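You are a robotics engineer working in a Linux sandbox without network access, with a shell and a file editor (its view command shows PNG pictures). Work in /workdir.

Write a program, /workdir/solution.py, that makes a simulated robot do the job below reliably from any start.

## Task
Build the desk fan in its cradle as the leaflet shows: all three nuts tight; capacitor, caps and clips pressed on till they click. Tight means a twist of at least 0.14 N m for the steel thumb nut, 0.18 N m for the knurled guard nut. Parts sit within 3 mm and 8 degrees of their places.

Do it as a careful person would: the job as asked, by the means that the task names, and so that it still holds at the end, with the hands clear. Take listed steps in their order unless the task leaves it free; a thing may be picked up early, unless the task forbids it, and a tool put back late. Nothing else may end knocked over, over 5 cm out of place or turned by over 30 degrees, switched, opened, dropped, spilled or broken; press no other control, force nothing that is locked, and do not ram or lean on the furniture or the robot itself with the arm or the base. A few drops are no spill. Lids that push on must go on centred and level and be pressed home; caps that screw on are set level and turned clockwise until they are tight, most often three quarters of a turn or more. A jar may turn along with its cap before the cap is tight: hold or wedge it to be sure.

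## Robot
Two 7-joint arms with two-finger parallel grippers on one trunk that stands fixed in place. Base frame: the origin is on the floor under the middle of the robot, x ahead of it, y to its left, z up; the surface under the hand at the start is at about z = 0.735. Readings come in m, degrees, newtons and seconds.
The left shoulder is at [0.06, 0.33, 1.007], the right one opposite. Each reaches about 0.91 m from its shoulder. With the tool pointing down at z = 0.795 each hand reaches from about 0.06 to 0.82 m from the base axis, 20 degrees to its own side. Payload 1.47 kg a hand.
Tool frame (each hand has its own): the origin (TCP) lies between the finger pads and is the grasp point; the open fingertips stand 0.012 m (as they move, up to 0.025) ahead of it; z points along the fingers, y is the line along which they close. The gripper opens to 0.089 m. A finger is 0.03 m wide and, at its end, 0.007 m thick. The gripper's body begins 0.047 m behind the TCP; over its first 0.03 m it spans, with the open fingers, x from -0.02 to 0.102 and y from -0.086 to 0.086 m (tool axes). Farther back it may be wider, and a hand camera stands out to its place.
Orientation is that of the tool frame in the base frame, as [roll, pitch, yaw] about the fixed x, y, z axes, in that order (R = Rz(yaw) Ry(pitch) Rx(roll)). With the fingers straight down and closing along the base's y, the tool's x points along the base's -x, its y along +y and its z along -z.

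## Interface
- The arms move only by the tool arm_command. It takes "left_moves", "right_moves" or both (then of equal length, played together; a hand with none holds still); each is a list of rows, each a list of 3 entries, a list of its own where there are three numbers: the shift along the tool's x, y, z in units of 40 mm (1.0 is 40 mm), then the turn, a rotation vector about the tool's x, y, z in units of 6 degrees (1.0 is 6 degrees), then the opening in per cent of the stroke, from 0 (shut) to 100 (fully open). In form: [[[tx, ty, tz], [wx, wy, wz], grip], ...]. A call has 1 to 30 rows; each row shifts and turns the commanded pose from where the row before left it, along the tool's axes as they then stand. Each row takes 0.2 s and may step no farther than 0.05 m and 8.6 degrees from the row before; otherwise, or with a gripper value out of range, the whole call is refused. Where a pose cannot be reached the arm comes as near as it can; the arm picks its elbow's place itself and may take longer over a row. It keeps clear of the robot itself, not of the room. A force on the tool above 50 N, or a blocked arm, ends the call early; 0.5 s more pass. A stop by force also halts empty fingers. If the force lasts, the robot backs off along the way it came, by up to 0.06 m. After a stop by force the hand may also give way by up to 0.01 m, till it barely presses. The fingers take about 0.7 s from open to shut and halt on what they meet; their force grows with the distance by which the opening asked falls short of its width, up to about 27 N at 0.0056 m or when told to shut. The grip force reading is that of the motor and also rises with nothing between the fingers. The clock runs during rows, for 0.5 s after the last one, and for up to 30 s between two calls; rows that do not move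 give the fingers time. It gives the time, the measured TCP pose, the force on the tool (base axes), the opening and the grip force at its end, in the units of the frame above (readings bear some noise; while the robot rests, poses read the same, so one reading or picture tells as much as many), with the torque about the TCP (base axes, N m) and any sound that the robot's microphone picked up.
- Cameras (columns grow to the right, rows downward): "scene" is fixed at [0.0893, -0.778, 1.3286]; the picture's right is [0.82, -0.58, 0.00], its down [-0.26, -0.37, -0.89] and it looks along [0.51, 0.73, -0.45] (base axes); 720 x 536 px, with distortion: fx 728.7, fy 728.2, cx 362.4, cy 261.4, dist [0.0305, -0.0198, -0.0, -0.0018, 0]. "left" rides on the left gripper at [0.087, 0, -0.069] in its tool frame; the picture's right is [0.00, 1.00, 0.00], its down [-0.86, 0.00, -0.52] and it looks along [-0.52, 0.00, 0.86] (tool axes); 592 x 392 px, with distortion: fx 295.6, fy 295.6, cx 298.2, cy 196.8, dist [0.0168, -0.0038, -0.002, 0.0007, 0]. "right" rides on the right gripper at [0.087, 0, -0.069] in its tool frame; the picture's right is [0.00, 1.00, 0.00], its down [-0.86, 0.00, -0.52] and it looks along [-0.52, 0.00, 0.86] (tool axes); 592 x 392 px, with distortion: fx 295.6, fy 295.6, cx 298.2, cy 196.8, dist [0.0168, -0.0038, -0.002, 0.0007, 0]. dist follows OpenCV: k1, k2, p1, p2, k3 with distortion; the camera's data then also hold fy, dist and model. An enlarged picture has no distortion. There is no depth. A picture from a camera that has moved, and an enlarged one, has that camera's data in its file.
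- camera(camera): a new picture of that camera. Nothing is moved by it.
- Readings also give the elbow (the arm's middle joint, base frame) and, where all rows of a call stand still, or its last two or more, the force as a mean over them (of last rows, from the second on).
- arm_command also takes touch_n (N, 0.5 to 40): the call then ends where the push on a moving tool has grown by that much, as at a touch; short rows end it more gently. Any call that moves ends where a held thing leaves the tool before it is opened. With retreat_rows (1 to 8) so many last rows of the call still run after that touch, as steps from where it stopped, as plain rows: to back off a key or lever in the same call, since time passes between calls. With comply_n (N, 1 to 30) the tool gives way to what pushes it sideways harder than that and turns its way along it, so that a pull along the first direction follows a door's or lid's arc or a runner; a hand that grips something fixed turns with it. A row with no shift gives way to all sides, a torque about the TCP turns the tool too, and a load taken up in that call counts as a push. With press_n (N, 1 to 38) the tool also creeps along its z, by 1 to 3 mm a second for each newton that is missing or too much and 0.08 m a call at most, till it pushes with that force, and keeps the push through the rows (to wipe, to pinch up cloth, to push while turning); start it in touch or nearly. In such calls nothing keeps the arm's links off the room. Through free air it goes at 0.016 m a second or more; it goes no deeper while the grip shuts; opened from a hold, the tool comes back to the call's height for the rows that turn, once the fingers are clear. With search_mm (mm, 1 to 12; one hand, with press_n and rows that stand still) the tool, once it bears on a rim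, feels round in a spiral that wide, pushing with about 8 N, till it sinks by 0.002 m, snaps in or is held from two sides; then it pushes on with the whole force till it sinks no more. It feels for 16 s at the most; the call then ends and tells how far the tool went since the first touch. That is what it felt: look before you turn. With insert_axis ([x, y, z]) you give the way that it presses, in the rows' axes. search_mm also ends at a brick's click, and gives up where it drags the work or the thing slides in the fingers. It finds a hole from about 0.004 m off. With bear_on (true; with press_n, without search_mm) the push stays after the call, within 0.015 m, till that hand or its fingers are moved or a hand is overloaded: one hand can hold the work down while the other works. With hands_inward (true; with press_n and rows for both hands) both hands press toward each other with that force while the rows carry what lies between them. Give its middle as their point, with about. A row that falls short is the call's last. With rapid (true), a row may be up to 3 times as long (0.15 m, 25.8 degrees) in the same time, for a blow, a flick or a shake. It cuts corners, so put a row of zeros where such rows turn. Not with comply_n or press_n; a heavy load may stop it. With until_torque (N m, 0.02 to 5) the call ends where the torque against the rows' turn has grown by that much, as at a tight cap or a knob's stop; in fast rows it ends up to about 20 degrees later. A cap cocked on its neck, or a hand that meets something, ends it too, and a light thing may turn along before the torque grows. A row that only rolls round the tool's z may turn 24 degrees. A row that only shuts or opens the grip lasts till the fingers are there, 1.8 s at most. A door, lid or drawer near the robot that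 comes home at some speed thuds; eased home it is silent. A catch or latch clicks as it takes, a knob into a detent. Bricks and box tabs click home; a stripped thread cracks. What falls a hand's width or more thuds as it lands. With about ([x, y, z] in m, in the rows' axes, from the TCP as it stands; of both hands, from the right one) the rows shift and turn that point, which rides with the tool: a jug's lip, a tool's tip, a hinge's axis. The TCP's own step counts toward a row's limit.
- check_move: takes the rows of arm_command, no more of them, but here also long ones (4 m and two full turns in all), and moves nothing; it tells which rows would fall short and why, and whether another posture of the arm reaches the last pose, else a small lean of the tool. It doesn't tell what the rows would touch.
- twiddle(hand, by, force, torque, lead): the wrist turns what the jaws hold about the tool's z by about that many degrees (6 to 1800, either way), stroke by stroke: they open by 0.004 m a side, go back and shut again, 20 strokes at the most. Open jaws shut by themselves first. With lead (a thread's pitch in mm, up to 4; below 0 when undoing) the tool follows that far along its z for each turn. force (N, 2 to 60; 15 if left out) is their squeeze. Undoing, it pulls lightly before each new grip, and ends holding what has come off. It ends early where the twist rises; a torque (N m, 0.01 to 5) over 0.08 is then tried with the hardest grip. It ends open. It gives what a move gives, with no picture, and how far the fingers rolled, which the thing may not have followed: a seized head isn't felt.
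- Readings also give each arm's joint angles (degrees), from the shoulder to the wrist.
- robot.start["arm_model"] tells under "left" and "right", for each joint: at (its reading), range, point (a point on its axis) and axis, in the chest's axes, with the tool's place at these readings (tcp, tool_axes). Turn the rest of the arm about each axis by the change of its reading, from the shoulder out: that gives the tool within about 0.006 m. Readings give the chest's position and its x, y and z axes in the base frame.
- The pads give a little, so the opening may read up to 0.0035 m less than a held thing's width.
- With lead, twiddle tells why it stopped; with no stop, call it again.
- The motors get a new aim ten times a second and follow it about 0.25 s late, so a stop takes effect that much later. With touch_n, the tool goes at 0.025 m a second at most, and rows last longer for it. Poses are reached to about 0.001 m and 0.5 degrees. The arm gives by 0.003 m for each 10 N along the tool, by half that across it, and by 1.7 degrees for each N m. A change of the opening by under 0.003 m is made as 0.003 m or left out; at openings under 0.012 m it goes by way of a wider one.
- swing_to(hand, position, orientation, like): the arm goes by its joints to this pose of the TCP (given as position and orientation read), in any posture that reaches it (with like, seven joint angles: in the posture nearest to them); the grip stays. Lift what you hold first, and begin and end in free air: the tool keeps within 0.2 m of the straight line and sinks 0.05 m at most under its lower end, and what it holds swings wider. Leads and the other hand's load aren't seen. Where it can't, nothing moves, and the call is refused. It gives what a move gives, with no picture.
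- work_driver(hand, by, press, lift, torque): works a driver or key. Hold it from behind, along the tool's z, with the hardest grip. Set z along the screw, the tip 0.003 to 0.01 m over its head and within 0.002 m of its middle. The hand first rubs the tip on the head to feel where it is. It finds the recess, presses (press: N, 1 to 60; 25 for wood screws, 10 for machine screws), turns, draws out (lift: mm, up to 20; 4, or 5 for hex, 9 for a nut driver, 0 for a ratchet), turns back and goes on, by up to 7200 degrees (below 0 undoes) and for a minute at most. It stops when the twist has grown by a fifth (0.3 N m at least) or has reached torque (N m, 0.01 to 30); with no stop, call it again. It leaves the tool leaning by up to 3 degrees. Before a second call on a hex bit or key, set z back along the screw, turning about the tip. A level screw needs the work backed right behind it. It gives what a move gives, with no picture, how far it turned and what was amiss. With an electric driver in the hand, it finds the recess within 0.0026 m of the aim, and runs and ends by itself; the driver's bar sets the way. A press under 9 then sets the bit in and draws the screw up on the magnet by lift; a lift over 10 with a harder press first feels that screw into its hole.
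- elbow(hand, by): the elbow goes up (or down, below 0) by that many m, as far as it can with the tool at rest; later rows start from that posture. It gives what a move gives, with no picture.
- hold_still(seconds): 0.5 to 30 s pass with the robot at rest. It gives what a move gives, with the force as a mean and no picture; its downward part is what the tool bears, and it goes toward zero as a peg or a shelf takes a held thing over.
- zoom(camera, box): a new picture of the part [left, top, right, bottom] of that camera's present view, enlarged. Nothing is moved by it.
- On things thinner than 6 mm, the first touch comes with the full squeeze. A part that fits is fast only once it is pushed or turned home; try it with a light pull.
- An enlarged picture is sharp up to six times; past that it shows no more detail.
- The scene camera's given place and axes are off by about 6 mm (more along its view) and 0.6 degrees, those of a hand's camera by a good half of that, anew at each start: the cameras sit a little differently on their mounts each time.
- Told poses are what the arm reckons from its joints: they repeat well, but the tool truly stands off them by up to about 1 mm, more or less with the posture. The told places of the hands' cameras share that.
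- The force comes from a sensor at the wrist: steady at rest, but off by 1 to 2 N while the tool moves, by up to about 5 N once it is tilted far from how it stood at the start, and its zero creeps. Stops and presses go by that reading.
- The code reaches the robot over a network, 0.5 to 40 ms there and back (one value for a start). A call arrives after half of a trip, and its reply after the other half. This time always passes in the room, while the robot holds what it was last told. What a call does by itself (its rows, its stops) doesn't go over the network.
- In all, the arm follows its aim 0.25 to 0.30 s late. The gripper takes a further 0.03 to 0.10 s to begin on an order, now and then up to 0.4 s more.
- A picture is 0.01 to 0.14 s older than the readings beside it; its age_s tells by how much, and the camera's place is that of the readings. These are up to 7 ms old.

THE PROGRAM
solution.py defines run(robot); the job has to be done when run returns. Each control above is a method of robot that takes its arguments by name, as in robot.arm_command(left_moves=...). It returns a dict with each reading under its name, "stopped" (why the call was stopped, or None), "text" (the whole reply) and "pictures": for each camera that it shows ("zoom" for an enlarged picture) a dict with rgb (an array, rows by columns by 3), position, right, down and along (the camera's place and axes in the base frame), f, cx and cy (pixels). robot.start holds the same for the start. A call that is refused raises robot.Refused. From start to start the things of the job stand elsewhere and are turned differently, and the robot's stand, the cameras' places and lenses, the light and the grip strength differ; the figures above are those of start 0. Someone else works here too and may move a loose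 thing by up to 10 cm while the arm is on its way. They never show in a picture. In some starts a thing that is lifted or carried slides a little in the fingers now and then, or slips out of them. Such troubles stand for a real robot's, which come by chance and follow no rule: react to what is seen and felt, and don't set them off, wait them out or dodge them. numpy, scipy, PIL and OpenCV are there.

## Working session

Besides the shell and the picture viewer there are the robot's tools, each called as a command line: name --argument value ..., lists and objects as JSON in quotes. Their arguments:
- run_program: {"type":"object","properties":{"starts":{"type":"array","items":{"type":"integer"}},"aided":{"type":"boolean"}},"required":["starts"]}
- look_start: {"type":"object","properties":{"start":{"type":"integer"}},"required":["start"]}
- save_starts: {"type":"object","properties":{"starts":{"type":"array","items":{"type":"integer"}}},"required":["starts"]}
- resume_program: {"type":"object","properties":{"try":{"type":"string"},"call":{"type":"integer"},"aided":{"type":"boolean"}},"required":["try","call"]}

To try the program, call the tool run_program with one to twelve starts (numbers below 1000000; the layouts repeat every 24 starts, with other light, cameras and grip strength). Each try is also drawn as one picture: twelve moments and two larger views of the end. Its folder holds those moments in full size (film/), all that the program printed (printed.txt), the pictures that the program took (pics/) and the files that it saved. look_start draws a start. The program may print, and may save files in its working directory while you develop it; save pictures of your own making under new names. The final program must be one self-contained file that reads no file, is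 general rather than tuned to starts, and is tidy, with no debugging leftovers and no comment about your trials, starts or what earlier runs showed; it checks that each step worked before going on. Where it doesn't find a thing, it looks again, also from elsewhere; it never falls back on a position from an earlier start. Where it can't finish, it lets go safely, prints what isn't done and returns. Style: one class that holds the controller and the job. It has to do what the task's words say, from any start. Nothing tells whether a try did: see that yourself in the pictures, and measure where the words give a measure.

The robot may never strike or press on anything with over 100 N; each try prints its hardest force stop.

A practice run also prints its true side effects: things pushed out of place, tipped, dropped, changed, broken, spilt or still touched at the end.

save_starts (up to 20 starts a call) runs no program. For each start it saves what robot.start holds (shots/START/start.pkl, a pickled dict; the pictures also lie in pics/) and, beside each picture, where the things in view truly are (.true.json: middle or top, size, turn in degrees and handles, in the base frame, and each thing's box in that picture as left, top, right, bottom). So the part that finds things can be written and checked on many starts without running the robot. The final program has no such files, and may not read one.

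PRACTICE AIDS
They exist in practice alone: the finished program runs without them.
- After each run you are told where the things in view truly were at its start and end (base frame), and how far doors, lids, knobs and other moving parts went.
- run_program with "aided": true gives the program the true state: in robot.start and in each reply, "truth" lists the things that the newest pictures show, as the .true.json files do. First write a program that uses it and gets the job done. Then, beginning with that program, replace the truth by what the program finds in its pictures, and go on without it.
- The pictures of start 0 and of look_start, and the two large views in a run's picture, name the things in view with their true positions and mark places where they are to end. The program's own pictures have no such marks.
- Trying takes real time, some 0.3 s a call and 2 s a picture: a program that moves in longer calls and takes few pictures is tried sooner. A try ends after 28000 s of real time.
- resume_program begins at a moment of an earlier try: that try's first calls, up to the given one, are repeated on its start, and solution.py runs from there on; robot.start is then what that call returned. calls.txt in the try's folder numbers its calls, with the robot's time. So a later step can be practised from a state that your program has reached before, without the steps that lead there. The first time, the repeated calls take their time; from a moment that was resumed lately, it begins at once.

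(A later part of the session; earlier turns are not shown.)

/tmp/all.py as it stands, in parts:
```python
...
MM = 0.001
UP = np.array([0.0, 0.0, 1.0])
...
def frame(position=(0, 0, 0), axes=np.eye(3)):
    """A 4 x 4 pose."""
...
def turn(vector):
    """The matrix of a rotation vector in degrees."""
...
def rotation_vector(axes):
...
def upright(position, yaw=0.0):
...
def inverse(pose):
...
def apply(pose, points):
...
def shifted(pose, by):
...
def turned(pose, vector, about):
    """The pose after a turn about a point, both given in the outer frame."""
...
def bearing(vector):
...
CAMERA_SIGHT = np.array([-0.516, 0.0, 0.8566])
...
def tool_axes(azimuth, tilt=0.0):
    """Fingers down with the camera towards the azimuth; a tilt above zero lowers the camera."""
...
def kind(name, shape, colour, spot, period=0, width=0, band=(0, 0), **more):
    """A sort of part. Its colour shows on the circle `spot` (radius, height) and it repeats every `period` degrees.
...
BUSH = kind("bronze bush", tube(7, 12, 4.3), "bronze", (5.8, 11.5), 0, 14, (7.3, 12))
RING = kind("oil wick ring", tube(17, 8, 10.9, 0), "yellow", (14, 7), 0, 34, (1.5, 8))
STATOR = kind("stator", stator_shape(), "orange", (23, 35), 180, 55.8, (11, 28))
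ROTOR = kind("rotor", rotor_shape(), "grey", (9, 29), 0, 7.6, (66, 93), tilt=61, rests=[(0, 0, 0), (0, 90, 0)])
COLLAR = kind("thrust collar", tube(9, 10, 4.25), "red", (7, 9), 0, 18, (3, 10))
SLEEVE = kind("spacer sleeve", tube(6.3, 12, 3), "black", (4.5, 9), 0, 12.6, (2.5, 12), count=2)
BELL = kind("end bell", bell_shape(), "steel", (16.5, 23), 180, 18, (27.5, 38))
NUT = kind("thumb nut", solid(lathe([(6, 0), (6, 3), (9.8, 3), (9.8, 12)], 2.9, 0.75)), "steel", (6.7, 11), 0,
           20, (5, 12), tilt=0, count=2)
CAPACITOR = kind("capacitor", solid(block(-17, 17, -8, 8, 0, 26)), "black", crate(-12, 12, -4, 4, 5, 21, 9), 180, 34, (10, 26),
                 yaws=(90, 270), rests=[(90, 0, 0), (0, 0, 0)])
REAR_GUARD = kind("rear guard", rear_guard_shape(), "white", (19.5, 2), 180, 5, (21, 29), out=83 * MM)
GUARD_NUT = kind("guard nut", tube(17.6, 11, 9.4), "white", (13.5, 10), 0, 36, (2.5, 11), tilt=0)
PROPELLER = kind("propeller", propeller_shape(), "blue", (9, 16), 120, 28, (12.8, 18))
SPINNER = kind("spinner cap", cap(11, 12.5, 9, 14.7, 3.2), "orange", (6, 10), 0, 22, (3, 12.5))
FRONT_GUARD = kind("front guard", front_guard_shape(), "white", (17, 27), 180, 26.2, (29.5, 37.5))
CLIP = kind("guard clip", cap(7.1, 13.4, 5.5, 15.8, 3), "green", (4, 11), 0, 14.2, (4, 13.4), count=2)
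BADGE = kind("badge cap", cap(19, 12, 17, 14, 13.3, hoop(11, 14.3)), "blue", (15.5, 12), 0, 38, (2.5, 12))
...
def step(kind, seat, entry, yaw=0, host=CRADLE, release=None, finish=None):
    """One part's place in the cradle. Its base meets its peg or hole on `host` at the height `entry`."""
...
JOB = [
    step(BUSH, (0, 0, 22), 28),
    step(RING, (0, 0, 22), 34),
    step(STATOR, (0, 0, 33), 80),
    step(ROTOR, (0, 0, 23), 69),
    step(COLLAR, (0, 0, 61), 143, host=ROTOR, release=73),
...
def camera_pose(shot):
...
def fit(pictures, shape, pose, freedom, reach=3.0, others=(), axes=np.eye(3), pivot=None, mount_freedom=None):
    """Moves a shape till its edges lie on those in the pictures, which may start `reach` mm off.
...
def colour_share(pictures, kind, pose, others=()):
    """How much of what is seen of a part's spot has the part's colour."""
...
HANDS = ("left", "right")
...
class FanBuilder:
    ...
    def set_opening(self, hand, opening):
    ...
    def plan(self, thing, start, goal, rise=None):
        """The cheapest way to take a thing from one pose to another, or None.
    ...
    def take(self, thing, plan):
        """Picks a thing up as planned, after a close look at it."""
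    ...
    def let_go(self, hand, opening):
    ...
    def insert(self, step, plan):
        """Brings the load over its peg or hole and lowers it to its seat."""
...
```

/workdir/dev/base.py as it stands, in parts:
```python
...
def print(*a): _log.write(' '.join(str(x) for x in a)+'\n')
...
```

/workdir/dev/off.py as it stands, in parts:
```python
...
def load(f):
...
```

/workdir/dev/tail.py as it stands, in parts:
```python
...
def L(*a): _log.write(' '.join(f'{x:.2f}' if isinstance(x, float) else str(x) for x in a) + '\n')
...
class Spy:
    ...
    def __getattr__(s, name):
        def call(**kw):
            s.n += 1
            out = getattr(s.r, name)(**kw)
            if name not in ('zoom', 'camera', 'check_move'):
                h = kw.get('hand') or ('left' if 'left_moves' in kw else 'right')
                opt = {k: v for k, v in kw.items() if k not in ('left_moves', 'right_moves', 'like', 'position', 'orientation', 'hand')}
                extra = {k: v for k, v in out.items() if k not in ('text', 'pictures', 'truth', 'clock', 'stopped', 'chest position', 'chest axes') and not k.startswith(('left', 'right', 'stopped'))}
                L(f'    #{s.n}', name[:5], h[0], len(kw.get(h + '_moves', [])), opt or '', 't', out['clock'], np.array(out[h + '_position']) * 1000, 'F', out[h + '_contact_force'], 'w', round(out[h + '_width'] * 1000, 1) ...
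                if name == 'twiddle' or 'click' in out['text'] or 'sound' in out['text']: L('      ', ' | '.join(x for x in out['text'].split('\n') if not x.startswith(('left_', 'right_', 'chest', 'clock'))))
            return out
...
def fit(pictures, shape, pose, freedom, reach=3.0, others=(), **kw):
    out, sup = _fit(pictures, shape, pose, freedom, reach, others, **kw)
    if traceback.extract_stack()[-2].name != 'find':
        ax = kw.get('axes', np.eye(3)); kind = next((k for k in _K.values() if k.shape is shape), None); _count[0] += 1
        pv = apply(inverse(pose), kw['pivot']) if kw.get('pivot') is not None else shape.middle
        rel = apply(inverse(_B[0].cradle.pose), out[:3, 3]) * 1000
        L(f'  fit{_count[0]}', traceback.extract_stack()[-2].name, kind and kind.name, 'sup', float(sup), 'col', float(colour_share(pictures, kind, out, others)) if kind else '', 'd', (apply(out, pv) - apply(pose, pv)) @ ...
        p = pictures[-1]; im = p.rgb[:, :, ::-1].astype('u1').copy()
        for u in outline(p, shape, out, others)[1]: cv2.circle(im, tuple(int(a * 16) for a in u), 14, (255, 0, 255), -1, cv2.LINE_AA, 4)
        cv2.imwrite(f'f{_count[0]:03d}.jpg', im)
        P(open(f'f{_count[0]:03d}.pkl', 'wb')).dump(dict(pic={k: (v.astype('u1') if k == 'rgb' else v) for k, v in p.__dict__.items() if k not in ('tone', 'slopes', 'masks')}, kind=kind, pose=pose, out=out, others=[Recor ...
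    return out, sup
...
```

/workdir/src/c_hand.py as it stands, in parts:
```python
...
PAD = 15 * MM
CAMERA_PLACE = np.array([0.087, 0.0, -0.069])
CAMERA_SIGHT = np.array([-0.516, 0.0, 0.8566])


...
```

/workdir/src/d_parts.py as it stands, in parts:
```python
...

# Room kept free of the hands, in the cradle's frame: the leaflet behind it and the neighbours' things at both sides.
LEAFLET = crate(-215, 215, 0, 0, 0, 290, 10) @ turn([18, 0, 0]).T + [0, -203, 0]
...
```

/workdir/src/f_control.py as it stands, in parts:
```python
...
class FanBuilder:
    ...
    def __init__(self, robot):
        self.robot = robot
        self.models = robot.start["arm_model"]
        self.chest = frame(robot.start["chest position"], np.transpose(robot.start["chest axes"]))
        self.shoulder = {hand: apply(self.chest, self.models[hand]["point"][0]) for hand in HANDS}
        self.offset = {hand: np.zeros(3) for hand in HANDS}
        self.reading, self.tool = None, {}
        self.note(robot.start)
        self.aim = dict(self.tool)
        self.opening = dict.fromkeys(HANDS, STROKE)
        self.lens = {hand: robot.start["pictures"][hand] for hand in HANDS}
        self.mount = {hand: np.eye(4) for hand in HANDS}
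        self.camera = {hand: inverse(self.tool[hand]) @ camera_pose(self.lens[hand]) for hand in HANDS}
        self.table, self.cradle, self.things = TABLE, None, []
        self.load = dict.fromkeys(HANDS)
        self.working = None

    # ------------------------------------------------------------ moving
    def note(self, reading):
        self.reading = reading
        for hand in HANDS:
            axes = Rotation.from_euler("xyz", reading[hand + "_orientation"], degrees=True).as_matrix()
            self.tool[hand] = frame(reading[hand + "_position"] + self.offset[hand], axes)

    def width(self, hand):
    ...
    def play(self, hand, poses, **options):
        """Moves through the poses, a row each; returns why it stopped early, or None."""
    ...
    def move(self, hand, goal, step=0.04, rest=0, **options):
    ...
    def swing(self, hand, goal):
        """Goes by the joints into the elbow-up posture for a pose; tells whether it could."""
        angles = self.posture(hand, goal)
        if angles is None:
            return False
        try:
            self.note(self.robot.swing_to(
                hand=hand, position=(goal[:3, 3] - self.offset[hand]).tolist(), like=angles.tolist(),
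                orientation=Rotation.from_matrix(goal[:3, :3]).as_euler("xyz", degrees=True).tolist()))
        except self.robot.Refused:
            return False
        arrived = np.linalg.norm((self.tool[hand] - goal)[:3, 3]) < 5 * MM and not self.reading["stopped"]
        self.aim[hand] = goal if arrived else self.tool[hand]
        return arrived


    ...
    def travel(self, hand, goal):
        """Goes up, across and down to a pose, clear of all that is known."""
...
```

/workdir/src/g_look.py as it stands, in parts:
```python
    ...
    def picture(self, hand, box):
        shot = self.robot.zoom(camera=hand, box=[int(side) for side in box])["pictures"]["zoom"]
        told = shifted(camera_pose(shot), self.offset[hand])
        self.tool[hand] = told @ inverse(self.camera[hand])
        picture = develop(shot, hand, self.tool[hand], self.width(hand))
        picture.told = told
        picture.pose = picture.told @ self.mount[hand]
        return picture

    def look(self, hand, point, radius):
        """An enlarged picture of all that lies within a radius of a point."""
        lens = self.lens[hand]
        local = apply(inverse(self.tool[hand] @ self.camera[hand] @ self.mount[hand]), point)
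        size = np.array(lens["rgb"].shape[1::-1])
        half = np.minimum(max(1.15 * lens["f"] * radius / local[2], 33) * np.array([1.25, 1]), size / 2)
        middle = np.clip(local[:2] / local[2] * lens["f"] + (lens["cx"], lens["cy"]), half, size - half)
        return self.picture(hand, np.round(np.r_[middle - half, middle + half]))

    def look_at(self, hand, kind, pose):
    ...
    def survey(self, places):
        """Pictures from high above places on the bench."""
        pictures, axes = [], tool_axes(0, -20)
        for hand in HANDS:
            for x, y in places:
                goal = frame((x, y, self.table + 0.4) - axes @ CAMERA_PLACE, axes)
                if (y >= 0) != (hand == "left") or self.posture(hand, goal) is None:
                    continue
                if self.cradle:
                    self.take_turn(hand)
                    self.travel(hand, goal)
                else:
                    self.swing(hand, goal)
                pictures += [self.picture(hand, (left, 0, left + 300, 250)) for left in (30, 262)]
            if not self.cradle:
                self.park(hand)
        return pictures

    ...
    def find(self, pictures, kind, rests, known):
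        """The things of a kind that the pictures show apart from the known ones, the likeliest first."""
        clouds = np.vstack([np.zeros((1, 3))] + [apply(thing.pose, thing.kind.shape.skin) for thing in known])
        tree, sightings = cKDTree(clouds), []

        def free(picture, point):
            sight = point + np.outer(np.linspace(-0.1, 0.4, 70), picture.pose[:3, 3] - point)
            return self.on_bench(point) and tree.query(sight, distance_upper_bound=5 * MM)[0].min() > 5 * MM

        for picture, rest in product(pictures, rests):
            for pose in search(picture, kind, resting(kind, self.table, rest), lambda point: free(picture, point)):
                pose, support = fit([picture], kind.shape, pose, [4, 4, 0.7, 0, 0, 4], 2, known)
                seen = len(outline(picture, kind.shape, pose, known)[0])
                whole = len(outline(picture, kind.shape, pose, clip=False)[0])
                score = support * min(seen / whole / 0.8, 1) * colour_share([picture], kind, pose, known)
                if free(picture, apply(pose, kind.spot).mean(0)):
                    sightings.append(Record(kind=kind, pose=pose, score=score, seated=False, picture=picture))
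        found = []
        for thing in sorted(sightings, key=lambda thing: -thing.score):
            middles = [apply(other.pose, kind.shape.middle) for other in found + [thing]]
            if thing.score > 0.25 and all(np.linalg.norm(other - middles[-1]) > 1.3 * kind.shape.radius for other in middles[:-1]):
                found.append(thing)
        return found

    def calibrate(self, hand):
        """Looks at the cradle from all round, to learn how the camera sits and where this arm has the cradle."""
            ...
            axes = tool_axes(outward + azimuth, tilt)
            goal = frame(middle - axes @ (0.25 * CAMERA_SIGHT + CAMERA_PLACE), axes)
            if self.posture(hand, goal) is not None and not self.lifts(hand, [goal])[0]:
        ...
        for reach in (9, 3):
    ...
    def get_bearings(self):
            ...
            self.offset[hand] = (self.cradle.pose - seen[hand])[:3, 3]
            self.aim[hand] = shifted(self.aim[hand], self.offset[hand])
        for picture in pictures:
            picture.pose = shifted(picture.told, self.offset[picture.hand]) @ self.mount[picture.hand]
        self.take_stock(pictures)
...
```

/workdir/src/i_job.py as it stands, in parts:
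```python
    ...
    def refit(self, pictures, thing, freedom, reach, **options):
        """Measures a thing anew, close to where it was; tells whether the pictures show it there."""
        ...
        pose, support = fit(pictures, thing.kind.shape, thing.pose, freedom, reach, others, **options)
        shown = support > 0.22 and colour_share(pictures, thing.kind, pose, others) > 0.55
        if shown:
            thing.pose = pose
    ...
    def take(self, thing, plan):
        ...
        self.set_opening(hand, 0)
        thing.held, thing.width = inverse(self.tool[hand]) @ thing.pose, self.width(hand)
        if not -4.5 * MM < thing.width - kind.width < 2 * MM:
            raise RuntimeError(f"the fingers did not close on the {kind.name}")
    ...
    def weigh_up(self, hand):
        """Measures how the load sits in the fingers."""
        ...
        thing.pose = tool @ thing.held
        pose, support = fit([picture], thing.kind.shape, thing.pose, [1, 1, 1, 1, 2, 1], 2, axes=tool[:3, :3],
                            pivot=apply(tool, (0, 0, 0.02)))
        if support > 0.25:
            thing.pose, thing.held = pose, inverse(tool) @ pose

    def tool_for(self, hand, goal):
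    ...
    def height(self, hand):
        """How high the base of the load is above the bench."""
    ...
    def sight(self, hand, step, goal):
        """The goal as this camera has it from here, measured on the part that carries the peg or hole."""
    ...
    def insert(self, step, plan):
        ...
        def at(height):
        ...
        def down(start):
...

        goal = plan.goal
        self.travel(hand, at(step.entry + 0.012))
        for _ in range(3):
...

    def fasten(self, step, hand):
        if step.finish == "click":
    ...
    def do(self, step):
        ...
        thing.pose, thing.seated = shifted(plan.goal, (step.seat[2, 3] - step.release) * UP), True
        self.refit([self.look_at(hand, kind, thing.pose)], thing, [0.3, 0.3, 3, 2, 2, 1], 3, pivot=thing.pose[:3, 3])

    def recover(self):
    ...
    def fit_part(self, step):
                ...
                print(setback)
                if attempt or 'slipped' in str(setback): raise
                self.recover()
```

```bash
cd /workdir; cat > /tmp/a.py <<'P'
exec(open('/workdir/dev/lib.py').read())
np.set_printoptions(precision=3)
for h in HANDS:
    X=[]
    for s in range(24):
        st=pickle.load(open(f'/workdir/shots/{s}/start.pkl','rb'))
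        T=frame(st[h+'_position'],Rotation.from_euler('xyz',st[h+'_orientation'],degrees=True).as_matrix()); C=inverse(T)@camera_pose(st['pictures'][h])
        N=np.c_[[0,1,0],np.cross(CAMERA_SIGHT,[0,1,0]),CAMERA_SIGHT]
        X.append(np.r_[C[:3,3]*1e3,rotation_vector(C[:3,:3]@N.T)])
    print(np.mean(X,0),np.std(X,0))
P
OMP_NUM_THREADS=1 python3 /tmp/a.py
```

```text
[ 86.616  -0.117 -69.552  -0.002  -0.085  -0.021] [0.784 0.623 0.535 0.05  0.05  0.069]
[ 86.796  -0.011 -70.338   0.001  -0.084  -0.025] [0.474 0.586 0.243 0.039 0.051 0.06 ]
```

```bash
cd /workdir; python3 - <<'P'
import re,glob
def sub(p,a,b,n=1):
    s=open(p).read(); assert a in s,(p,a); open(p,'w').write(s.replace(a,b))
sub('src/c_hand.py','''CAMERA_PLACE = np.array([0.087, 0.0, -0.069])
CAMERA_SIGHT = np.array([-0.516, 0.0, 0.8566])
''','''CAMERA = frame((0.08665, 0, -0.0696), turn([0, -31.15, 0]) @ turn(90 * UP))
''')
sub('src/f_control.py','''        self.offset = {hand: np.zeros(3) for hand in HANDS}
        self.reading, self.tool = None, {}
''','''        self.lens = {hand: robot.start["pictures"][hand] for hand in HANDS}
        self.mount = {hand: np.eye(4) for hand in HANDS}
        self.offset = {hand: np.zeros(3) for hand in HANDS}
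        self.bias = {hand: (camera_pose(self.lens[hand]) @ inverse(CAMERA))[:3, 3] - robot.start[hand + "_position"]
                     for hand in HANDS}
        self.reading, self.tool = None, {}
''')
sub('src/f_control.py','''        self.lens = {hand: robot.start["pictures"][hand] for hand in HANDS}
        self.mount = {hand: np.eye(4) for hand in HANDS}
        self.camera = {hand: inverse(self.tool[hand]) @ camera_pose(self.lens[hand]) for hand in HANDS}
''','')
sub('src/f_control.py','reading[hand + "_position"] + self.offset[hand], axes','reading[hand + "_position"] + self.bias[hand] + self.offset[hand], axes')
sub('src/f_control.py','(goal[:3, 3] - self.offset[hand]).tolist()','(goal[:3, 3] - self.bias[hand] - self.offset[hand]).tolist()')
sub('src/g_look.py','inverse(self.camera[hand])','inverse(CAMERA)')
sub('src/g_look.py','@ self.camera[hand] @','@ CAMERA @')
sub('src/g_look.py','axes @ CAMERA_PLACE, axes','axes @ CAMERA[:3, 3], axes')
sub('src/g_look.py','axes @ (0.25 * CAMERA_SIGHT + CAMERA_PLACE)','axes @ apply(CAMERA, 0.25 * UP)')
sub('src/g_look.py','''            self.aim[hand] = shifted(self.aim[hand], self.offset[hand])
''','''            self.aim[hand] = shifted(self.aim[hand], self.offset[hand])
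        self.note(self.reading)
''')
sub('src/g_look.py',', picture=picture))','))')
sub('src/i_job.py','''        shown = support > 0.22 and colour_share(pictures, thing.kind, pose, others) > 0.55
''','''        shown = support > 0.42 - 0.15 * colour_share(pictures, thing.kind, pose, others)
''')
sub('src/i_job.py','''        pose, support = fit([picture], thing.kind.shape, thing.pose, [1, 1, 1, 1, 2, 1], 2, axes=tool[:3, :3],
                            pivot=apply(tool, (0, 0, 0.02)))
        if support > 0.25:
            thing.pose, thing.held = pose, inverse(tool) @ pose
''','''        axes, pivot = tool[:3, :3], apply(tool, (0, 0, 0.02))
        pose, support = fit([picture], thing.kind.shape, thing.pose, [0.6, 1, 0.6, 0.7, 1.5, 1], 2, axes=axes, pivot=pivot)
        if support < thing.support - 0.08:
            for x, z, pitch in product((0, -4 * MM, 4 * MM), (0, 5 * MM), (0, -10, 10)):
                start = shifted(turned(thing.pose, pitch * axes[:, 1], pivot), axes @ (x, 0, z))
                trial = fit([picture], thing.kind.shape, start, [2, 1, 3, 2, 6, 5], 5, axes=axes, pivot=pivot)
                if trial[1] > support + 0.03:
                    pose, support = trial
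                if support > thing.support - 0.05:
                    break
        if support > 0.25:
            thing.pose, thing.held, thing.support = pose, inverse(tool) @ pose, support
''')
sub('src/i_job.py','''        thing.held, thing.width = inverse(self.tool[hand]) @ thing.pose, self.width(hand)
''','''        thing.held, thing.width, thing.support = inverse(self.tool[hand]) @ thing.pose, self.width(hand), 0.5
''')
s=open('src/i_job.py').read()
a=s.index('        goal = plan.goal\n'); b=s.index('    def fasten')
s=s[:a]+'''        def home():
            return self.height(hand) < step.release + 1.5 * MM

        goal = plan.goal
        self.travel(hand, at(step.entry + 0.014))
        for _ in range(3):
            self.weigh_up(hand)
            goal = self.sight(hand, step, plan.goal)
            self.move(hand, at(step.entry + 0.011))
            if not self.move(hand, at(step.entry + 4 * MM), step=2 * MM, touch_n=5):
                self.aim[hand] = self.tool[hand]
                down(step.entry + 4 * MM)
            if not home():
                self.play(hand, [self.aim[hand]] * 2, press_n=8, search_mm=3)
                self.aim[hand] = self.tool[hand]
            if home():
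                return self.height(hand)
            self.move(hand, shifted(self.aim[hand], (step.entry + 0.014 - self.height(hand)) * UP), step=0.008)
        raise RuntimeError(f"the {step.kind.name} would not go home")

'''+s[b:]
s=s.replace('''        self.refit([self.look_at(hand, kind, thing.pose)], thing, [0.3, 0.3, 3, 2, 2, 1], 3, pivot=thing.pose[:3, 3])
''','''        if not self.refit([self.look_at(hand, kind, thing.pose)], thing, [0.3, 0.3, 3, 2, 2, 1], 3, pivot=thing.pose[:3, 3]):
            print("not seen", kind.name)
''')
s=s.replace("if attempt or 'slipped' in str(setback): raise","if attempt or self.load[self.working]: raise")
open('src/i_job.py','w').write(s)
P
dev/mk 9
```

```text
(no output)
```

run_program --starts '[0]'

```text
start 0: the program ran to its end; ended at 488 s after 247 calls; force stops 0; side effects: none; picture: runs/014_start0/film.png
truly, at the start (base frame, m): bronze bush middle [0.345, 0.213, 0.741], turned 150.0 degrees; oil wick ring middle [0.541, -0.021, 0.739], turned 175.0 degrees; motor stator middle [0.409, -0.156, 0.753], turned 39.0 degrees; motor rotor middle [0.702, 0.096, 0.795], turned -148.0 degrees; thrust collar middle [0.762, 0.054, 0.74], turned 48.0 degrees; spacer sleeve middle [0.52, 0.049, 0.741], turned -14.0 degrees; spacer sleeve middle [0.558, -0.291, 0.741], turned 50.0 degrees; motor end bell middle [0.644, -0.093, 0.754], turned 175.0 degrees; rear fan guard middle [0.76, 0.298, 0.757], turned -90.0 degrees; fan propeller middle [0.585, 0.335, 0.744], turned -90.0 degrees; front fan guard middle [0.75, -0.229, 0.754], turned 0.0 degrees; steel thumb nut middle [0.605, 0.149, 0.741], turned -62.0 degrees; steel thumb nut middle [0.784, 0.004, 0.741], turned 4.0 degrees; motor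 capacitor middle [0.709, 0.004, 0.743], turned -63.0 degrees; knurled guard nut middle [0.547, 0.234, 0.74], turned -88.0 degrees; spinner cap middle [0.52, 0.131, 0.742], turned -53.0 degrees
truly, at the end (base frame, m): oil wick ring middle [0.64, 0.043, 0.76], turned 83.0 degrees; motor stator middle [0.641, 0.043, 0.785], turned 90.0 degrees; motor rotor middle [0.639, 0.043, 0.817], turned -159.0 degrees; spacer sleeve middle [0.64, 0.091, 0.801], turned -41.0 degrees; motor end bell middle [0.64, 0.043, 0.826], turned 90.0 degrees; rear fan guard middle [0.76, 0.298, 0.757], turned -90.0 degrees; fan propeller middle [0.585, 0.335, 0.744], turned -90.0 degrees; front fan guard middle [0.75, -0.229, 0.754], turned 0.0 degrees; steel thumb nut middle [0.64, 0.091, 0.822], turned -172.0 degrees; steel thumb nut middle [0.784, 0.004, 0.741], turned 4.0 degrees; motor capacitor middle [0.709, 0.004, 0.743], turned -63.0 degrees; knurled guard nut middle [0.547, 0.234, 0.74], turned -88.0 degrees; spinner cap middle [0.52, 0.131, 0.742], turned -53.0 degrees; rim clip middle [0.478, 0.035, 0.743], turned -139.0 degrees; rim clip middle [0.532, -0.064, 0.743], turned 82.0 degrees; guard cap middle [0.717, 0.155, 0.742], turned -176.0 degrees
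not seen spacer sleeve
not seen thumb nut
```

```bash
cd /workdir; W=260 dev/ls 140 | grep -v "refit.*slant 0.00\|'touch_n': 6} .*[0-9] *$\|calibr\|take_st"
```

```text
 fit25 weigh_up rotor sup 0.42 col 1.00 d [0.1 -0.4 0.2] [-0.3 -0.3 -0. ] at [53.4 -60.4 20.3] slant 0.47
 fit26 weigh_up rotor sup 0.39 col 1.00 d [0.5 -0.4 0.7] [-0.3 -1.3 0. ] at [53.5 -59.6 19.9] slant 1.34
 fit27 weigh_up rotor sup 0.26 col 1.00 d [1.9 -0.7 0.4] [-0.4 1. -0.4] at [55.7 -51.8 21.1] slant 9.00
 fit28 weigh_up rotor sup 0.42 col 1.00 d [-0.3 -0.4 0.7] [-0.3 -10. 0.1] at [53.4 -60.4 19.9] slant 0.30
 fit29 weigh_up rotor sup 0.36 col 1.00 d [0.4 -0.4 -1.1] [-0.3 -3.3 -0. ] at [54.3 -56.8 16.8] slant 3.31
 fit30 weigh_up rotor sup 0.29 col 1.00 d [1.1 -0.5 -0.4] [-0.3 0.8 -0.4] at [55.9 -50.9 17. ] slant 9.20
 fit31 weigh_up rotor sup 0.37 col 1.00 d [0.1 -0.4 -1.8] [-0.3 -11.1 0.2] at [53.8 -58.5 17.4] slant 1.15
 fit32 weigh_up rotor sup 0.41 col 1.00 d [2.4 -0.3 1.8] [-0.3 0.8 0.6] at [53.5 -60. 18.6] slant 0.84
 fit33 weigh_up rotor sup 0.26 col 1.00 d [2.1 -0.4 1.3] [-0.4 2.7 0.4] at [56.1 -50.1 19.7] slant 7.34
 fit34 weigh_up rotor sup 0.41 col 1.00 d [0.5 -0.3 1. ] [-0.1 -5.6 0.7] at [52.9 -62.6 20.1] slant 4.39
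 fit35 weigh_up rotor sup 0.37 col 1.00 d [2.3 -0.3 -0.9] [-0.3 -0.5 0.6] at [53.9 -58.4 16.5] slant 0.58
 fit36 weigh_up rotor sup 0.24 col 1.00 d [2. -0.5 -0.1] [-0.4 3.6 0.4] at [55.9 -51.5 15.8] slant 6.39
 fit37 weigh_up rotor sup 0.37 col 1.00 d [1.3 -0.3 -0.3] [-0.2 -8.3 0.8] at [53.7 -59.5 16.5] slant 1.73
 fit38 weigh_up rotor sup 0.37 col 1.00 d [-1.5 -0.4 -0.2] [-0.4 -3.8 -0.7] at [53.8 -58.4 20.7] slant 3.85
 fit39 weigh_up rotor sup 0.34 col 1.00 d [-0.4 -0.4 1.6] [-0.5 3.3 -1. ] at [54.2 -56. 19.8] slant 6.75
 fit40 weigh_up rotor sup 0.39 col 1.00 d [-2.2 -0.3 -0.9] [-0.4 -12.3 -0.5] at [53.6 -59.5 20.7] slant 2.32
 fit41 weigh_up rotor sup 0.34 col 1.00 d [-1.5 -0.5 -2.4] [-0.4 -5.4 -0.9] at [54.3 -56.2 18. ] slant 5.42
 fit42 weigh_up rotor sup 0.33 col 1.00 d [0.1 -0.3 -0. ] [-0.2 0.7 -0.7] at [55. -53.5 16.7] slant 9.37
 fit43 weigh_up rotor sup 0.36 col 1.00 d [-1.6 -0.4 -2.9] [-0.4 -13.9 -0.6] at [54.2 -57. 17.9] slant 3.98
 fit44 weigh_up rotor sup 0.45 col 1.00 d [-0. -0. 0.] [0.1 0.2 0. ] at [0.4 -0.6 83.4] slant 0.58
 fit45 sight cradle sup 0.55 col 0.25 d [-0. 0.3 0.1] [0. -0. -0.] at [0.3 0. 0.1] slant 0.00
 #125 arm_c l 4 {'touch_n': 5} t 246.10 [640.7 43.4 898.8] F [-0.2, -0.2, -1.6] w 7.60 26.90 
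 insert 10s height 20.83
 fit46 refit rotor sup 0.58 col 1.00 d [0.1 0.1 -2.1] [-0.4 -0.6 0. ] at [0.1 -0.1 20.9] slant 0.77
STEP 4 thrust collar
 plan 0s thrust collar ('left', (4.0), -12, 0, (3.0), 'open', 28, 'az', -15, -45)
 fit49 weigh_up thrust collar sup 0.49 col 0.69 d [0.2 0.4 0.2] [-0. 0.2 -0. ] at [11.3 -120.3 20.3] slant 0.18
 fit50 weigh_up thrust collar sup 0.54 col 0.47 d [0. -0. -0.] [-0. 0. -0.] at [-0.2 0.4 156.5] slant 0.54
 fit51 sight rotor sup 0.58 col 1.00 d [0.6 -0.1 -0.1] [-0. 0. -0.] at [0. -0.7 20.8] slant 0.77
 #143 arm_c l 4 {'touch_n': 5} t 267.40 [637.7 46.4 910.3] F [-0.4, -0.2, -0.1] w 17.70 26.60 
 insert 12s height 69.44
 fit52 refit thrust collar sup 0.67 col 1.00 d [0.3 0.3 -1.1] [-0.2 1.5 0. ] at [0.3 -0.3 59.9] slant 1.47
STEP 5 spacer sleeve
 plan 1s spacer sleeve ('left', (2.6), 0, 0, (2.5), 'open', 23, 'az', -30, -75)
 plan 1s spacer sleeve ('right', (6.0), -12, 8, (2.5), 'open', 23, 'az', 0, 75)
 fit55 weigh_up spacer sleeve sup 0.67 col 0.93 d [0.2 -1.9 0.2] [-0. 0.2 -0. ] at [8.8 120.3 20.9] slant 0.22
 fit56 weigh_up spacer sleeve sup 0.57 col 0.80 d [0. -0. -0.] [0. 0.3 -0. ] at [48. -1.2 102.3] slant 0.28
 fit57 weigh_up spacer sleeve sup 0.57 col 0.80 d [0.2 -0.1 -0.2] [0.1 0.8 -0. ] at [47.8 -1.3 102.5] slant 0.79
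 fit58 weigh_up spacer sleeve sup 0.56 col 0.81 d [0.2 -0.1 -0.3] [0.1 9.5 -0.1] at [47.9 -1.2 102.5] slant 0.54
 fit59 weigh_up spacer sleeve sup 0.57 col 0.80 d [0.2 -0.1 -0.1] [0.1 -7.9 0. ] at [47.6 -1.3 102.4] slant 2.09
 fit60 weigh_up spacer sleeve sup 0.56 col 0.80 d [-0.5 -0. -4.4] [0. 0.9 -0. ] at [48.5 -1.1 101.7] slant 0.85
 fit61 weigh_up spacer sleeve sup 0.18 col 0.87 d [-0.1 0.1 1.2] [0.1 -16.9 0.6] at [52.7 0. 96.9] slant 26.96
 fit62 weigh_up spacer sleeve sup 0.55 col 0.80 d [-0. -0. -4.1] [0.1 -7.8 0. ] at [48.6 -1.1 101.5] slant 2.19
 fit63 weigh_up spacer sleeve sup 0.43 col 0.80 d [2.2 -0. 1.3] [0.2 6.6 -0.2] at [49.1 -0.9 100.6] slant 6.63
 fit64 weigh_up spacer sleeve sup 0.54 col 0.81 d [2.6 -0. 0.7] [0. 9.3 0. ] at [49.5 -0.8 101. ] slant 0.76
 fit65 weigh_up spacer sleeve sup 0.27 col 0.83 d [0. -0.1 0.3] [-0.2 14.6 0.6] at [49.1 -1. 101.8] slant 24.60
 fit66 weigh_up spacer sleeve sup 0.52 col 0.80 d [1.9 -0. -2.9] [0. 0.7 0.1] at [50. -0.7 100.2] slant 0.68
 fit67 weigh_up spacer sleeve sup 0.52 col 0.81 d [1.1 -0. -3.5] [0. 9. -0.] at [50.2 -0.6 100.3] slant 1.04
 fit68 weigh_up spacer sleeve sup 0.51 col 0.81 d [2.5 -0. -2.1] [-0. -7.4 0.1] at [49.9 -0.7 100. ] slant 2.55
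 fit69 weigh_up spacer sleeve sup 0.50 col 0.83 d [-2.3 -0.1 -1.7] [-0. -1. -0.1] at [46.6 -1.6 103.9] slant 1.00
 fit70 weigh_up spacer sleeve sup 0.42 col 0.88 d [-1.2 -0.2 -2.6] [-0. -0.1 -0.4] at [46.6 -1.7 105. ] slant 10.09
 fit71 weigh_up spacer sleeve sup 0.55 col 0.81 d [-2.5 -0.1 -1.9] [0. -7.7 -0.1] at [46.4 -1.6 103.7] slant 2.25
 fit72 weigh_up spacer sleeve sup 0.19 col 0.93 d [-1.7 -0.2 -1.3] [-0.2 -19.3 -0.8] at [49.9 -0.9 97.9] slant 19.29
 fit73 weigh_up spacer sleeve sup 0.21 col 0.93 d [-0.9 -0.2 -2.1] [-0.4 -21.7 -1.5] at [50.8 -0.6 99.1] slant 31.67
 fit74 weigh_up spacer sleeve sup 0.20 col 1.00 d [-1.7 -0.1 -1.1] [-0.1 -14.6 -0.2] at [47.8 -1.4 97.6] slant 4.61
 fit75 sight cradle sup 0.53 col 0.00 d [0.1 0.4 0.1] [-0. 0. 0.] at [0.4 -0.1 0.1] slant 0.00
 #162 arm_c l 4 {'touch_n': 5} t 293.10 [640.6 92.8 853.4] F [0.0, 0.9, -0.1] w 12.70 27.10 
 #163 arm_c l 9 {'touch_n': 6} t 294.50 [640.3 92.3 846.1] F [-0.5, 0.4, 0.3] w 12.70 26.70 row 4: TOUCH 
 #164 arm_c l 2 {'press_n': 8, 'search_mm': 3} t 298.40 [640.2 93.5 821.1] F [-0.2, 0.2, 0.3] w 12.70 26.90 row 2: SANK {'went since the first touch': [0.0, 0.0012, -0.025]}
 insert 16s height 59.97
 fit76 refit spacer sleeve sup 0.53 col 1.00 d [0.3 0.1 1.3] [-0.4 0.8 0. ] at [48.1 -0.3 62.3] slant 0.92
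STEP 6 spacer sleeve
 plan 0s spacer sleeve ('right', (2.9), 0, 0, (2.5), 'open', 23, 'az', 0, 60)
 fit79 weigh_up spacer sleeve sup 0.62 col 0.91 d [0.1 0.8 0. ] [0. 0.3 -0. ] at [-335.6 82.9 20.1] slant 0.24
 fit80 weigh_up spacer sleeve sup 0.60 col 0.86 d [0.1 -0. -0. ] [0. 0.3 -0. ] at [-48.1 -0.6 99.8] slant 0.36
 fit81 sight cradle sup 0.49 col 0.00 d [0.5 0.8 -0.2] [0. 0. 0.2] at [0.8 -0.5 -0.2] slant 0.00
 #184 arm_c r 4 {'touch_n': 5} t 327.60 [641.1 -3.5 852.3] F [-0.8, -0.2, 0.0] w 12.70 26.90 
 #185 arm_c r 9 {'touch_n': 6} t 329.10 [641.1 -4.3 847.4] F [-1.3, -0.6, 0.3] w 12.70 27.10 row 5: TOUCH 
 #186 arm_c r 2 {'press_n': 8, 'search_mm': 3} t 333.00 [640. -4.4 822.3] F [-0.6, -0.2, 0.2] w 12.70 27.10 row 2: SANK {'went since the first touch': [-0.0008, -0.0001, -0.0251]}
 insert 12s height 60.24
 fit82 refit spacer sleeve sup 0.25 col 1.00 d [0.2 -0.1 0.9] [0.8 0.7 -0. ] at [-48.1 -0.2 61.9] slant 1.05
STEP 7 end bell
 plan 0s end bell ('right', (2.4), 0, 0, (27.5), 'open', 28, 'az', 55, -30)
 fit85 weigh_up end bell sup 0.46 col 0.50 d [-0.1 -0.4 -0.3] [0.3 0.5 0.1] at [-135.1 -4.9 20.8] slant 0.56
 fit86 weigh_up end bell sup 0.58 col 0.31 d [-0.1 0. 0.2] [0.1 -0.3 -0. ] at [-0.1 0.1 156.4] slant 0.16
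 fit87 sight rotor sup 0.63 col 0.80 d [1.3 -0.3 -0.2] [0. -0. 0.] at [-0.2 -1.4 20.8] slant 0.77
 #205 arm_c r 4 {'touch_n': 5} t 353.60 [640.5 42.8 935.5] F [-0.5, -0.1, -0.9] w 18.10 26.90 
 insert 13s height 73.04
 fit88 refit end bell sup 0.58 col 1.00 d [0.6 -0. -1. ] [0.3 0.2 -0.4] at [-0. -0.6 72. ] slant 0.37
STEP 8 thumb nut
 plan 0s thumb nut None
 plan 0s thumb nut ('left', (1.6), 0, 0, (5.0), 'open', 30, 'az', -15, -60)
 fit91 weigh_up thumb nut sup 0.64 col 1.00 d [0.2 1.1 0. ] [-0. -0.3 0. ] at [105.2 35.8 20.6] slant 0.30
 fit92 weigh_up thumb nut sup 0.54 col 0.95 d [0. 0.1 -0.1] [-0. 0. -0.] at [45.8 0.8 103.1] slant 0.19
 fit93 weigh_up thumb nut sup 0.55 col 0.96 d [0.5 0. -0.5] [-0.1 0.4 -0. ] at [45.4 0.5 103.6] slant 0.56
 fit94 weigh_up thumb nut sup 0.54 col 0.94 d [0.2 0.1 -0.2] [-0.2 8.4 -0.1] at [45.9 0.9 103.2] slant 1.46
 fit95 weigh_up thumb nut sup 0.55 col 0.98 d [0.7 0. -0.8] [-0.2 -8.2 0.1] at [44.9 0.3 103.9] slant 1.96
 fit96 weigh_up thumb nut sup 0.23 col 0.74 d [2.2 0.1 0.7] [-0.2 -4.4 -0.1] at [44.9 0.3 97.4] slant 4.27
 fit97 weigh_up thumb nut sup 0.23 col 0.72 d [1.4 0.1 0.7] [-0.2 2.4 -0.1] at [45.5 0.7 97.5] slant 7.45
 fit98 weigh_up thumb nut sup 0.53 col 0.95 d [0.4 0. -4.6] [-0.2 -8.8 0. ] at [45.9 0.9 102.7] slant 1.34
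 fit99 weigh_up thumb nut sup 0.52 col 0.94 d [2.9 0.1 1.1] [-0.2 -0.6 -0.1] at [46.8 1.4 102. ] slant 0.43
 fit100 weigh_up thumb nut sup 0.50 col 0.94 d [2.3 0.1 1.2] [-0.1 7.2 -0.1] at [47.7 1.9 101.4] slant 2.67
 fit101 weigh_up thumb nut sup 0.24 col 0.84 d [-0.2 0.1 0.9] [0.1 6.5 -0.3] at [46.9 1.4 102.1] slant 16.65
 fit102 weigh_up thumb nut sup 0.49 col 0.94 d [1.8 0.1 -2.5] [-0.3 -1.5 -0.1] at [48. 2.1 100.7] slant 1.34
 fit103 weigh_up thumb nut sup 0.48 col 0.94 d [0.5 0.1 -2.3] [0. 5.7 -0.1] at [49.1 2.6 100. ] slant 4.10
 fit104 weigh_up thumb nut sup 0.48 col 0.94 d [2.7 0.1 -2.1] [-0.2 -10. -0.1] at [47.6 1.9 100.9] slant 0.27
 fit105 weigh_up thumb nut sup 0.55 col 0.97 d [-2.2 0. -1.8] [0. 1.3 -0. ] at [44.1 -0.2 105. ] slant 1.45
 fit106 weigh_up thumb nut sup 0.17 col 0.79 d [0.5 0.2 -0.4] [-0.2 -7.9 0.1] at [44.6 0.3 103.5] slant 17.69
 fit107 weigh_up thumb nut sup 0.54 col 1.00 d [-2. 0. -2.6] [-0.1 -7.3 0. ] at [43.8 -0.4 105.1] slant 2.87
 fit108 weigh_up thumb nut sup 0.23 col 0.72 d [0.1 0.1 -1.8] [-0.2 -3. 0. ] at [42.9 -0.8 99.7] slant 2.85
 fit109 weigh_up thumb nut sup 0.24 col 0.71 d [-0.6 0.1 -1.4] [-0.2 4. -0. ] at [43.5 -0.5 99.9] slant 5.84
 fit110 weigh_up thumb nut sup 0.21 col 0.66 d [0.7 0. -1.9] [-0.1 -8.6 0.1] at [42.2 -1.3 99.5] slant 1.55
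 fit111 sight cradle sup 0.59 col 0.00 d [-0.1 0.1 -0.1] [-0. -0. 0.] at [0.1 0.1 -0.1] slant 0.00
 #227 arm_c l 4 {'touch_n': 5} t 389.10 [640. 90.2 857.6] F [0.0, 0.0, -0.1] w 19.20 27.30 
 #228 arm_c l 5 {'touch_n': 6} t 390.60 [640.1 92. 849.1] F [0.0, 0.0, 0.7] w 19.20 27.50 row 5: TOUCH 
 #229 arm_c l 2 {'press_n': 8, 'search_mm': 3} t 402.80 [639.7 92.4 844.1] F [-0.3, 0.2, 0.5] w 19.20 27.50 row 2: SANK {'went since the first touch': [-0.0003, 0.0007, -0.0016]}
 fit112 weigh_up thumb nut sup 0.51 col 0.71 d [-1. 0. -1.2] [0. -0.3 -0. ] at [49.7 0.4 103.9] slant 0.65
 fit113 sight cradle sup 0.59 col 0.00 d [-0.1 0.2 -0. ] [-0. 0. -0.] at [0.2 0.1 -0. ] slant 0.00
 #234 arm_c l 4 {'touch_n': 5} t 406.30 [641.5 91. 855.1] F [0.0, 0.2, -0.1] w 19.20 26.70 
 #235 arm_c l 5 {'touch_n': 6} t 407.90 [640.2 90.8 847.9] F [-0.2, 0.2, 0.0] w 19.20 26.80 row 5: TOUCH 
 #236 arm_c l 2 {'press_n': 8, 'search_mm': 3} t 416.70 [639.8 92. 843.4] F [0.7, 0.5, 0.5] w 19.20 27.10 row 2: SANK {'went since the first touch': [-0.0009, 0.0014, -0.0046]}
 fit114 weigh_up thumb nut sup 0.54 col 0.82 d [-0.6 -0.1 -0.8] [-0. -0.4 0. ] at [49.3 0.3 103.4] slant 0.60
 fit115 sight cradle sup 0.60 col 0.00 d [-0. 0.4 0. ] [-0. 0. -0.] at [0.4 0. 0. ] slant 0.00
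 #241 arm_c l 4 {'touch_n': 5} t 420.20 [640.6 90.3 853.9] F [-0.1, 0.1, -0.2] w 19.20 27.10 
 #242 arm_c l 5 {'touch_n': 6} t 421.70 [640.9 90.6 847.1] F [-0.2, 0.1, -0.1] w 19.20 27.10 row 5: TOUCH 
 #243 arm_c l 2 {'press_n': 8, 'search_mm': 3} t 429.10 [640.2 91.7 841.8] F [-0.2, 0.3, 0.5] w 19.20 26.90 row 2: SANK {'went since the first touch': [-0.0011, 0.0013, -0.0054]}
 insert 63s height 79.27
 #244 twidd l 0 {'by': 1800, 'force': 15, 'torque': 0.196, 'lead': 1.0} t 486.00 [637.4 93.6 843.6] F [0.4, 0.4, 0.1] w 19.90 26.80 the arm has no room for the strokes {'fingers rolled': 411.0, 'strokes': 8}
 fingers rolled: 411.0 | strokes: 8 | stopped: the arm has no room for the strokes
 fit116 refit thumb nut sup 0.16 col 0.66 d [-0.1 -0.1 -0.3] [0.7 -0.8 -0. ] at [47.9 0.1 77.7] slant 1.07
```

```bash
cd /workdir; cat > dev/ed.py <<'P'
def sub(p,a,b):
    p='/workdir/'+(p if '/' in p else __import__('glob').glob(f'src/{p}_*',root_dir='/workdir')[0]); s=open(p).read(); assert a in s,(p,a); open(p,'w').write(s.replace(a,b))
def cut(p,a,z,b):
    p='/workdir/'+(p if '/' in p else __import__('glob').glob(f'src/{p}_*',root_dir='/workdir')[0]); s=open(p).read(); i=s.index(a); j=s.index(z,i+1) if z else len(s); open(p,'w').write(s[:i]+b+s[j:])
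P
python3 - <<'P'
exec(open('/workdir/dev/ed.py').read())
sub('dev/tail.py',"if traceback.extract_stack()[-2].name != 'find':","if traceback.extract_stack()[-2].name != 'find' and (reach != 5 or sup > 0.45):")
sub('dev/tail.py',"'w', round(","'T', out[h + '_ft_torque'][2], 'az', round(out[h + '_orientation'][2]), 'w', round(")
cut('d','JOB = [','# Room kept','''JOB = [
    step(BUSH, (0, 0, 21.5), 28),
    step(RING, (0, 0, 21.5), 34),
    step(STATOR, (0, 0, 32.3), 80),
    step(ROTOR, (0, 0, 21.5), 69),
    step(COLLAR, (0, 0, 60), 142, host=ROTOR, release=73),
    step(SLEEVE, (48, 0, 60.3), 88),
    step(SLEEVE, (-48, 0, 60.3), 88),
    step(BELL, (0, 0, 72.3), 142, host=ROTOR),
    step(NUT, (48, 0, 77.3), 88, release=83, finish=0.14),
    step(NUT, (-48, 0, 77.3), 88, release=83, finish=0.14),
    step(CAPACITOR, (0, 50, 16), 23, finish="click"),
    step(REAR_GUARD, (0, 0, 96.3), 142),
    step(GUARD_NUT, (0, 0, 98.8), 142, release=109, finish=0.18),
    step(PROPELLER, (0, 0, 115.5), 142, yaw=180, host=ROTOR),
    step(SPINNER, (0, 0, 133.5), 142, host=ROTOR, finish="click"),
    step(FRONT_GUARD, (0, 0, 125.3), 150, host=REAR_GUARD),
    step(CLIP, (96, 0, 128), 141, host=REAR_GUARD, finish="click"),
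    step(CLIP, (-96, 0, 128), 141, host=REAR_GUARD, finish="click"),
    step(BADGE, (0, 0, 153.3), 164, host=FRONT_GUARD, finish="click"),
]

''')
sub('i','if support < thing.support - 0.08:','if support < min(thing.support - 0.1, 0.45):')
P
cat > dev/x.py <<'P'
st=JOB[8]; seat=b.cradle.pose@st.seat; goal=shifted(seat,(st.release-st.seat[2,3])*UP)
t,plan=[(t,p) for t in b.things if t.kind is NUT for p in [b.plan(t,t.pose,goal,0.013)] if p][0]
b.take(t,plan); b.insert(st,plan); h=plan.hand; L('joints',b.reading[h+'_joint angles'])
centre=(b.tool[h]@t.held)[:3,3]; L(centre*1000, seat[:3,3]*1000, t.held[:3,3]*1000); z=b.tool[h][2,3]; out=bearing(seat[:3,3]-b.shoulder[h])
def pose(a): return frame(np.r_[seat[:2,3],z],tool_axes(out+a))
for k in range(12):
    b.set_opening(h,0.025); b.move(h,pose(135),rest=1); b.set_opening(h,0)
    s=b.play(h,[pose(a) for a in np.linspace(135,-135,31)[1:]][:1]*0+[pose(135-8.4*i) for i in range(1,31)],press_n=3,until_torque=0.07)
    b.aim[h]=b.tool[h]; z=b.tool[h][2,3]; L('joints',b.reading[h+'_joint angles'])
    if s: break
for i in range(12):
    b.play(h,[b.aim[h]@upright((0,0,0),2)]*3)
    if abs(b.reading[h+'_ft_torque'][2])>0.2: break
b.let_go(h,0.026); b.move(h,shifted(b.aim[h],0.05*UP),step=0.015,rest=1); t.pose=seat; b.refit([b.look_at(h,NUT,t.pose)],t,[.3,.3,3,2,2,1],3)
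P
dev/mk 8 014_start0 8 /workdir/dev/x.py
```

```text
['== checkpoint 8 call 209']
```

resume_program --try "014_start0" --call 209

```text
start 0: the program ran to its end; ended at 443 s after 37 calls; force stops 0; side effects: none; picture: runs/015_start0/film.png
truly, at the start (base frame, m): bronze bush middle [0.345, 0.213, 0.741], turned 150.0 degrees; oil wick ring middle [0.541, -0.021, 0.739], turned 175.0 degrees; motor stator middle [0.409, -0.156, 0.753], turned 39.0 degrees; motor rotor middle [0.702, 0.096, 0.795], turned -148.0 degrees; thrust collar middle [0.762, 0.054, 0.74], turned 48.0 degrees; spacer sleeve middle [0.52, 0.049, 0.741], turned -14.0 degrees; spacer sleeve middle [0.558, -0.291, 0.741], turned 50.0 degrees; motor end bell middle [0.644, -0.093, 0.754], turned 175.0 degrees; rear fan guard middle [0.76, 0.298, 0.757], turned -90.0 degrees; fan propeller middle [0.585, 0.335, 0.744], turned -90.0 degrees; front fan guard middle [0.75, -0.229, 0.754], turned 0.0 degrees; steel thumb nut middle [0.605, 0.149, 0.741], turned -62.0 degrees; steel thumb nut middle [0.784, 0.004, 0.741], turned 4.0 degrees; motor capacitor middle [0.709, 0.004, 0.743], turned -63.0 degrees; knurled guard nut middle [0.547, 0.234, 0.74], turned -88.0 degrees; spinner cap middle [0.52, 0.131, 0.742], turned -53.0 degrees
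truly, at the end (base frame, m): oil wick ring middle [0.64, 0.043, 0.76], turned 83.0 degrees; motor stator middle [0.641, 0.043, 0.785], turned 90.0 degrees; motor rotor middle [0.641, 0.043, 0.817], turned -162.0 degrees; spacer sleeve middle [0.64, 0.091, 0.801], turned -42.0 degrees; motor end bell middle [0.641, 0.043, 0.826], turned 90.0 degrees; rear fan guard middle [0.76, 0.298, 0.757], turned -90.0 degrees; fan propeller middle [0.585, 0.335, 0.744], turned -90.0 degrees; front fan guard middle [0.75, -0.229, 0.754], turned 0.0 degrees; steel thumb nut middle [0.64, 0.091, 0.821], turned 18.0 degrees; steel thumb nut middle [0.784, 0.004, 0.741], turned 4.0 degrees; motor capacitor middle [0.709, 0.004, 0.743], turned -63.0 degrees; knurled guard nut middle [0.547, 0.234, 0.74], turned -88.0 degrees; spinner cap middle [0.52, 0.131, 0.742], turned -53.0 degrees; rim clip middle [0.478, 0.035, 0.743], turned -139.0 degrees; rim clip middle [0.532, -0.064, 0.743], turned 82.0 degrees; guard cap middle [0.717, 0.155, 0.742], turned -176.0 degrees
```

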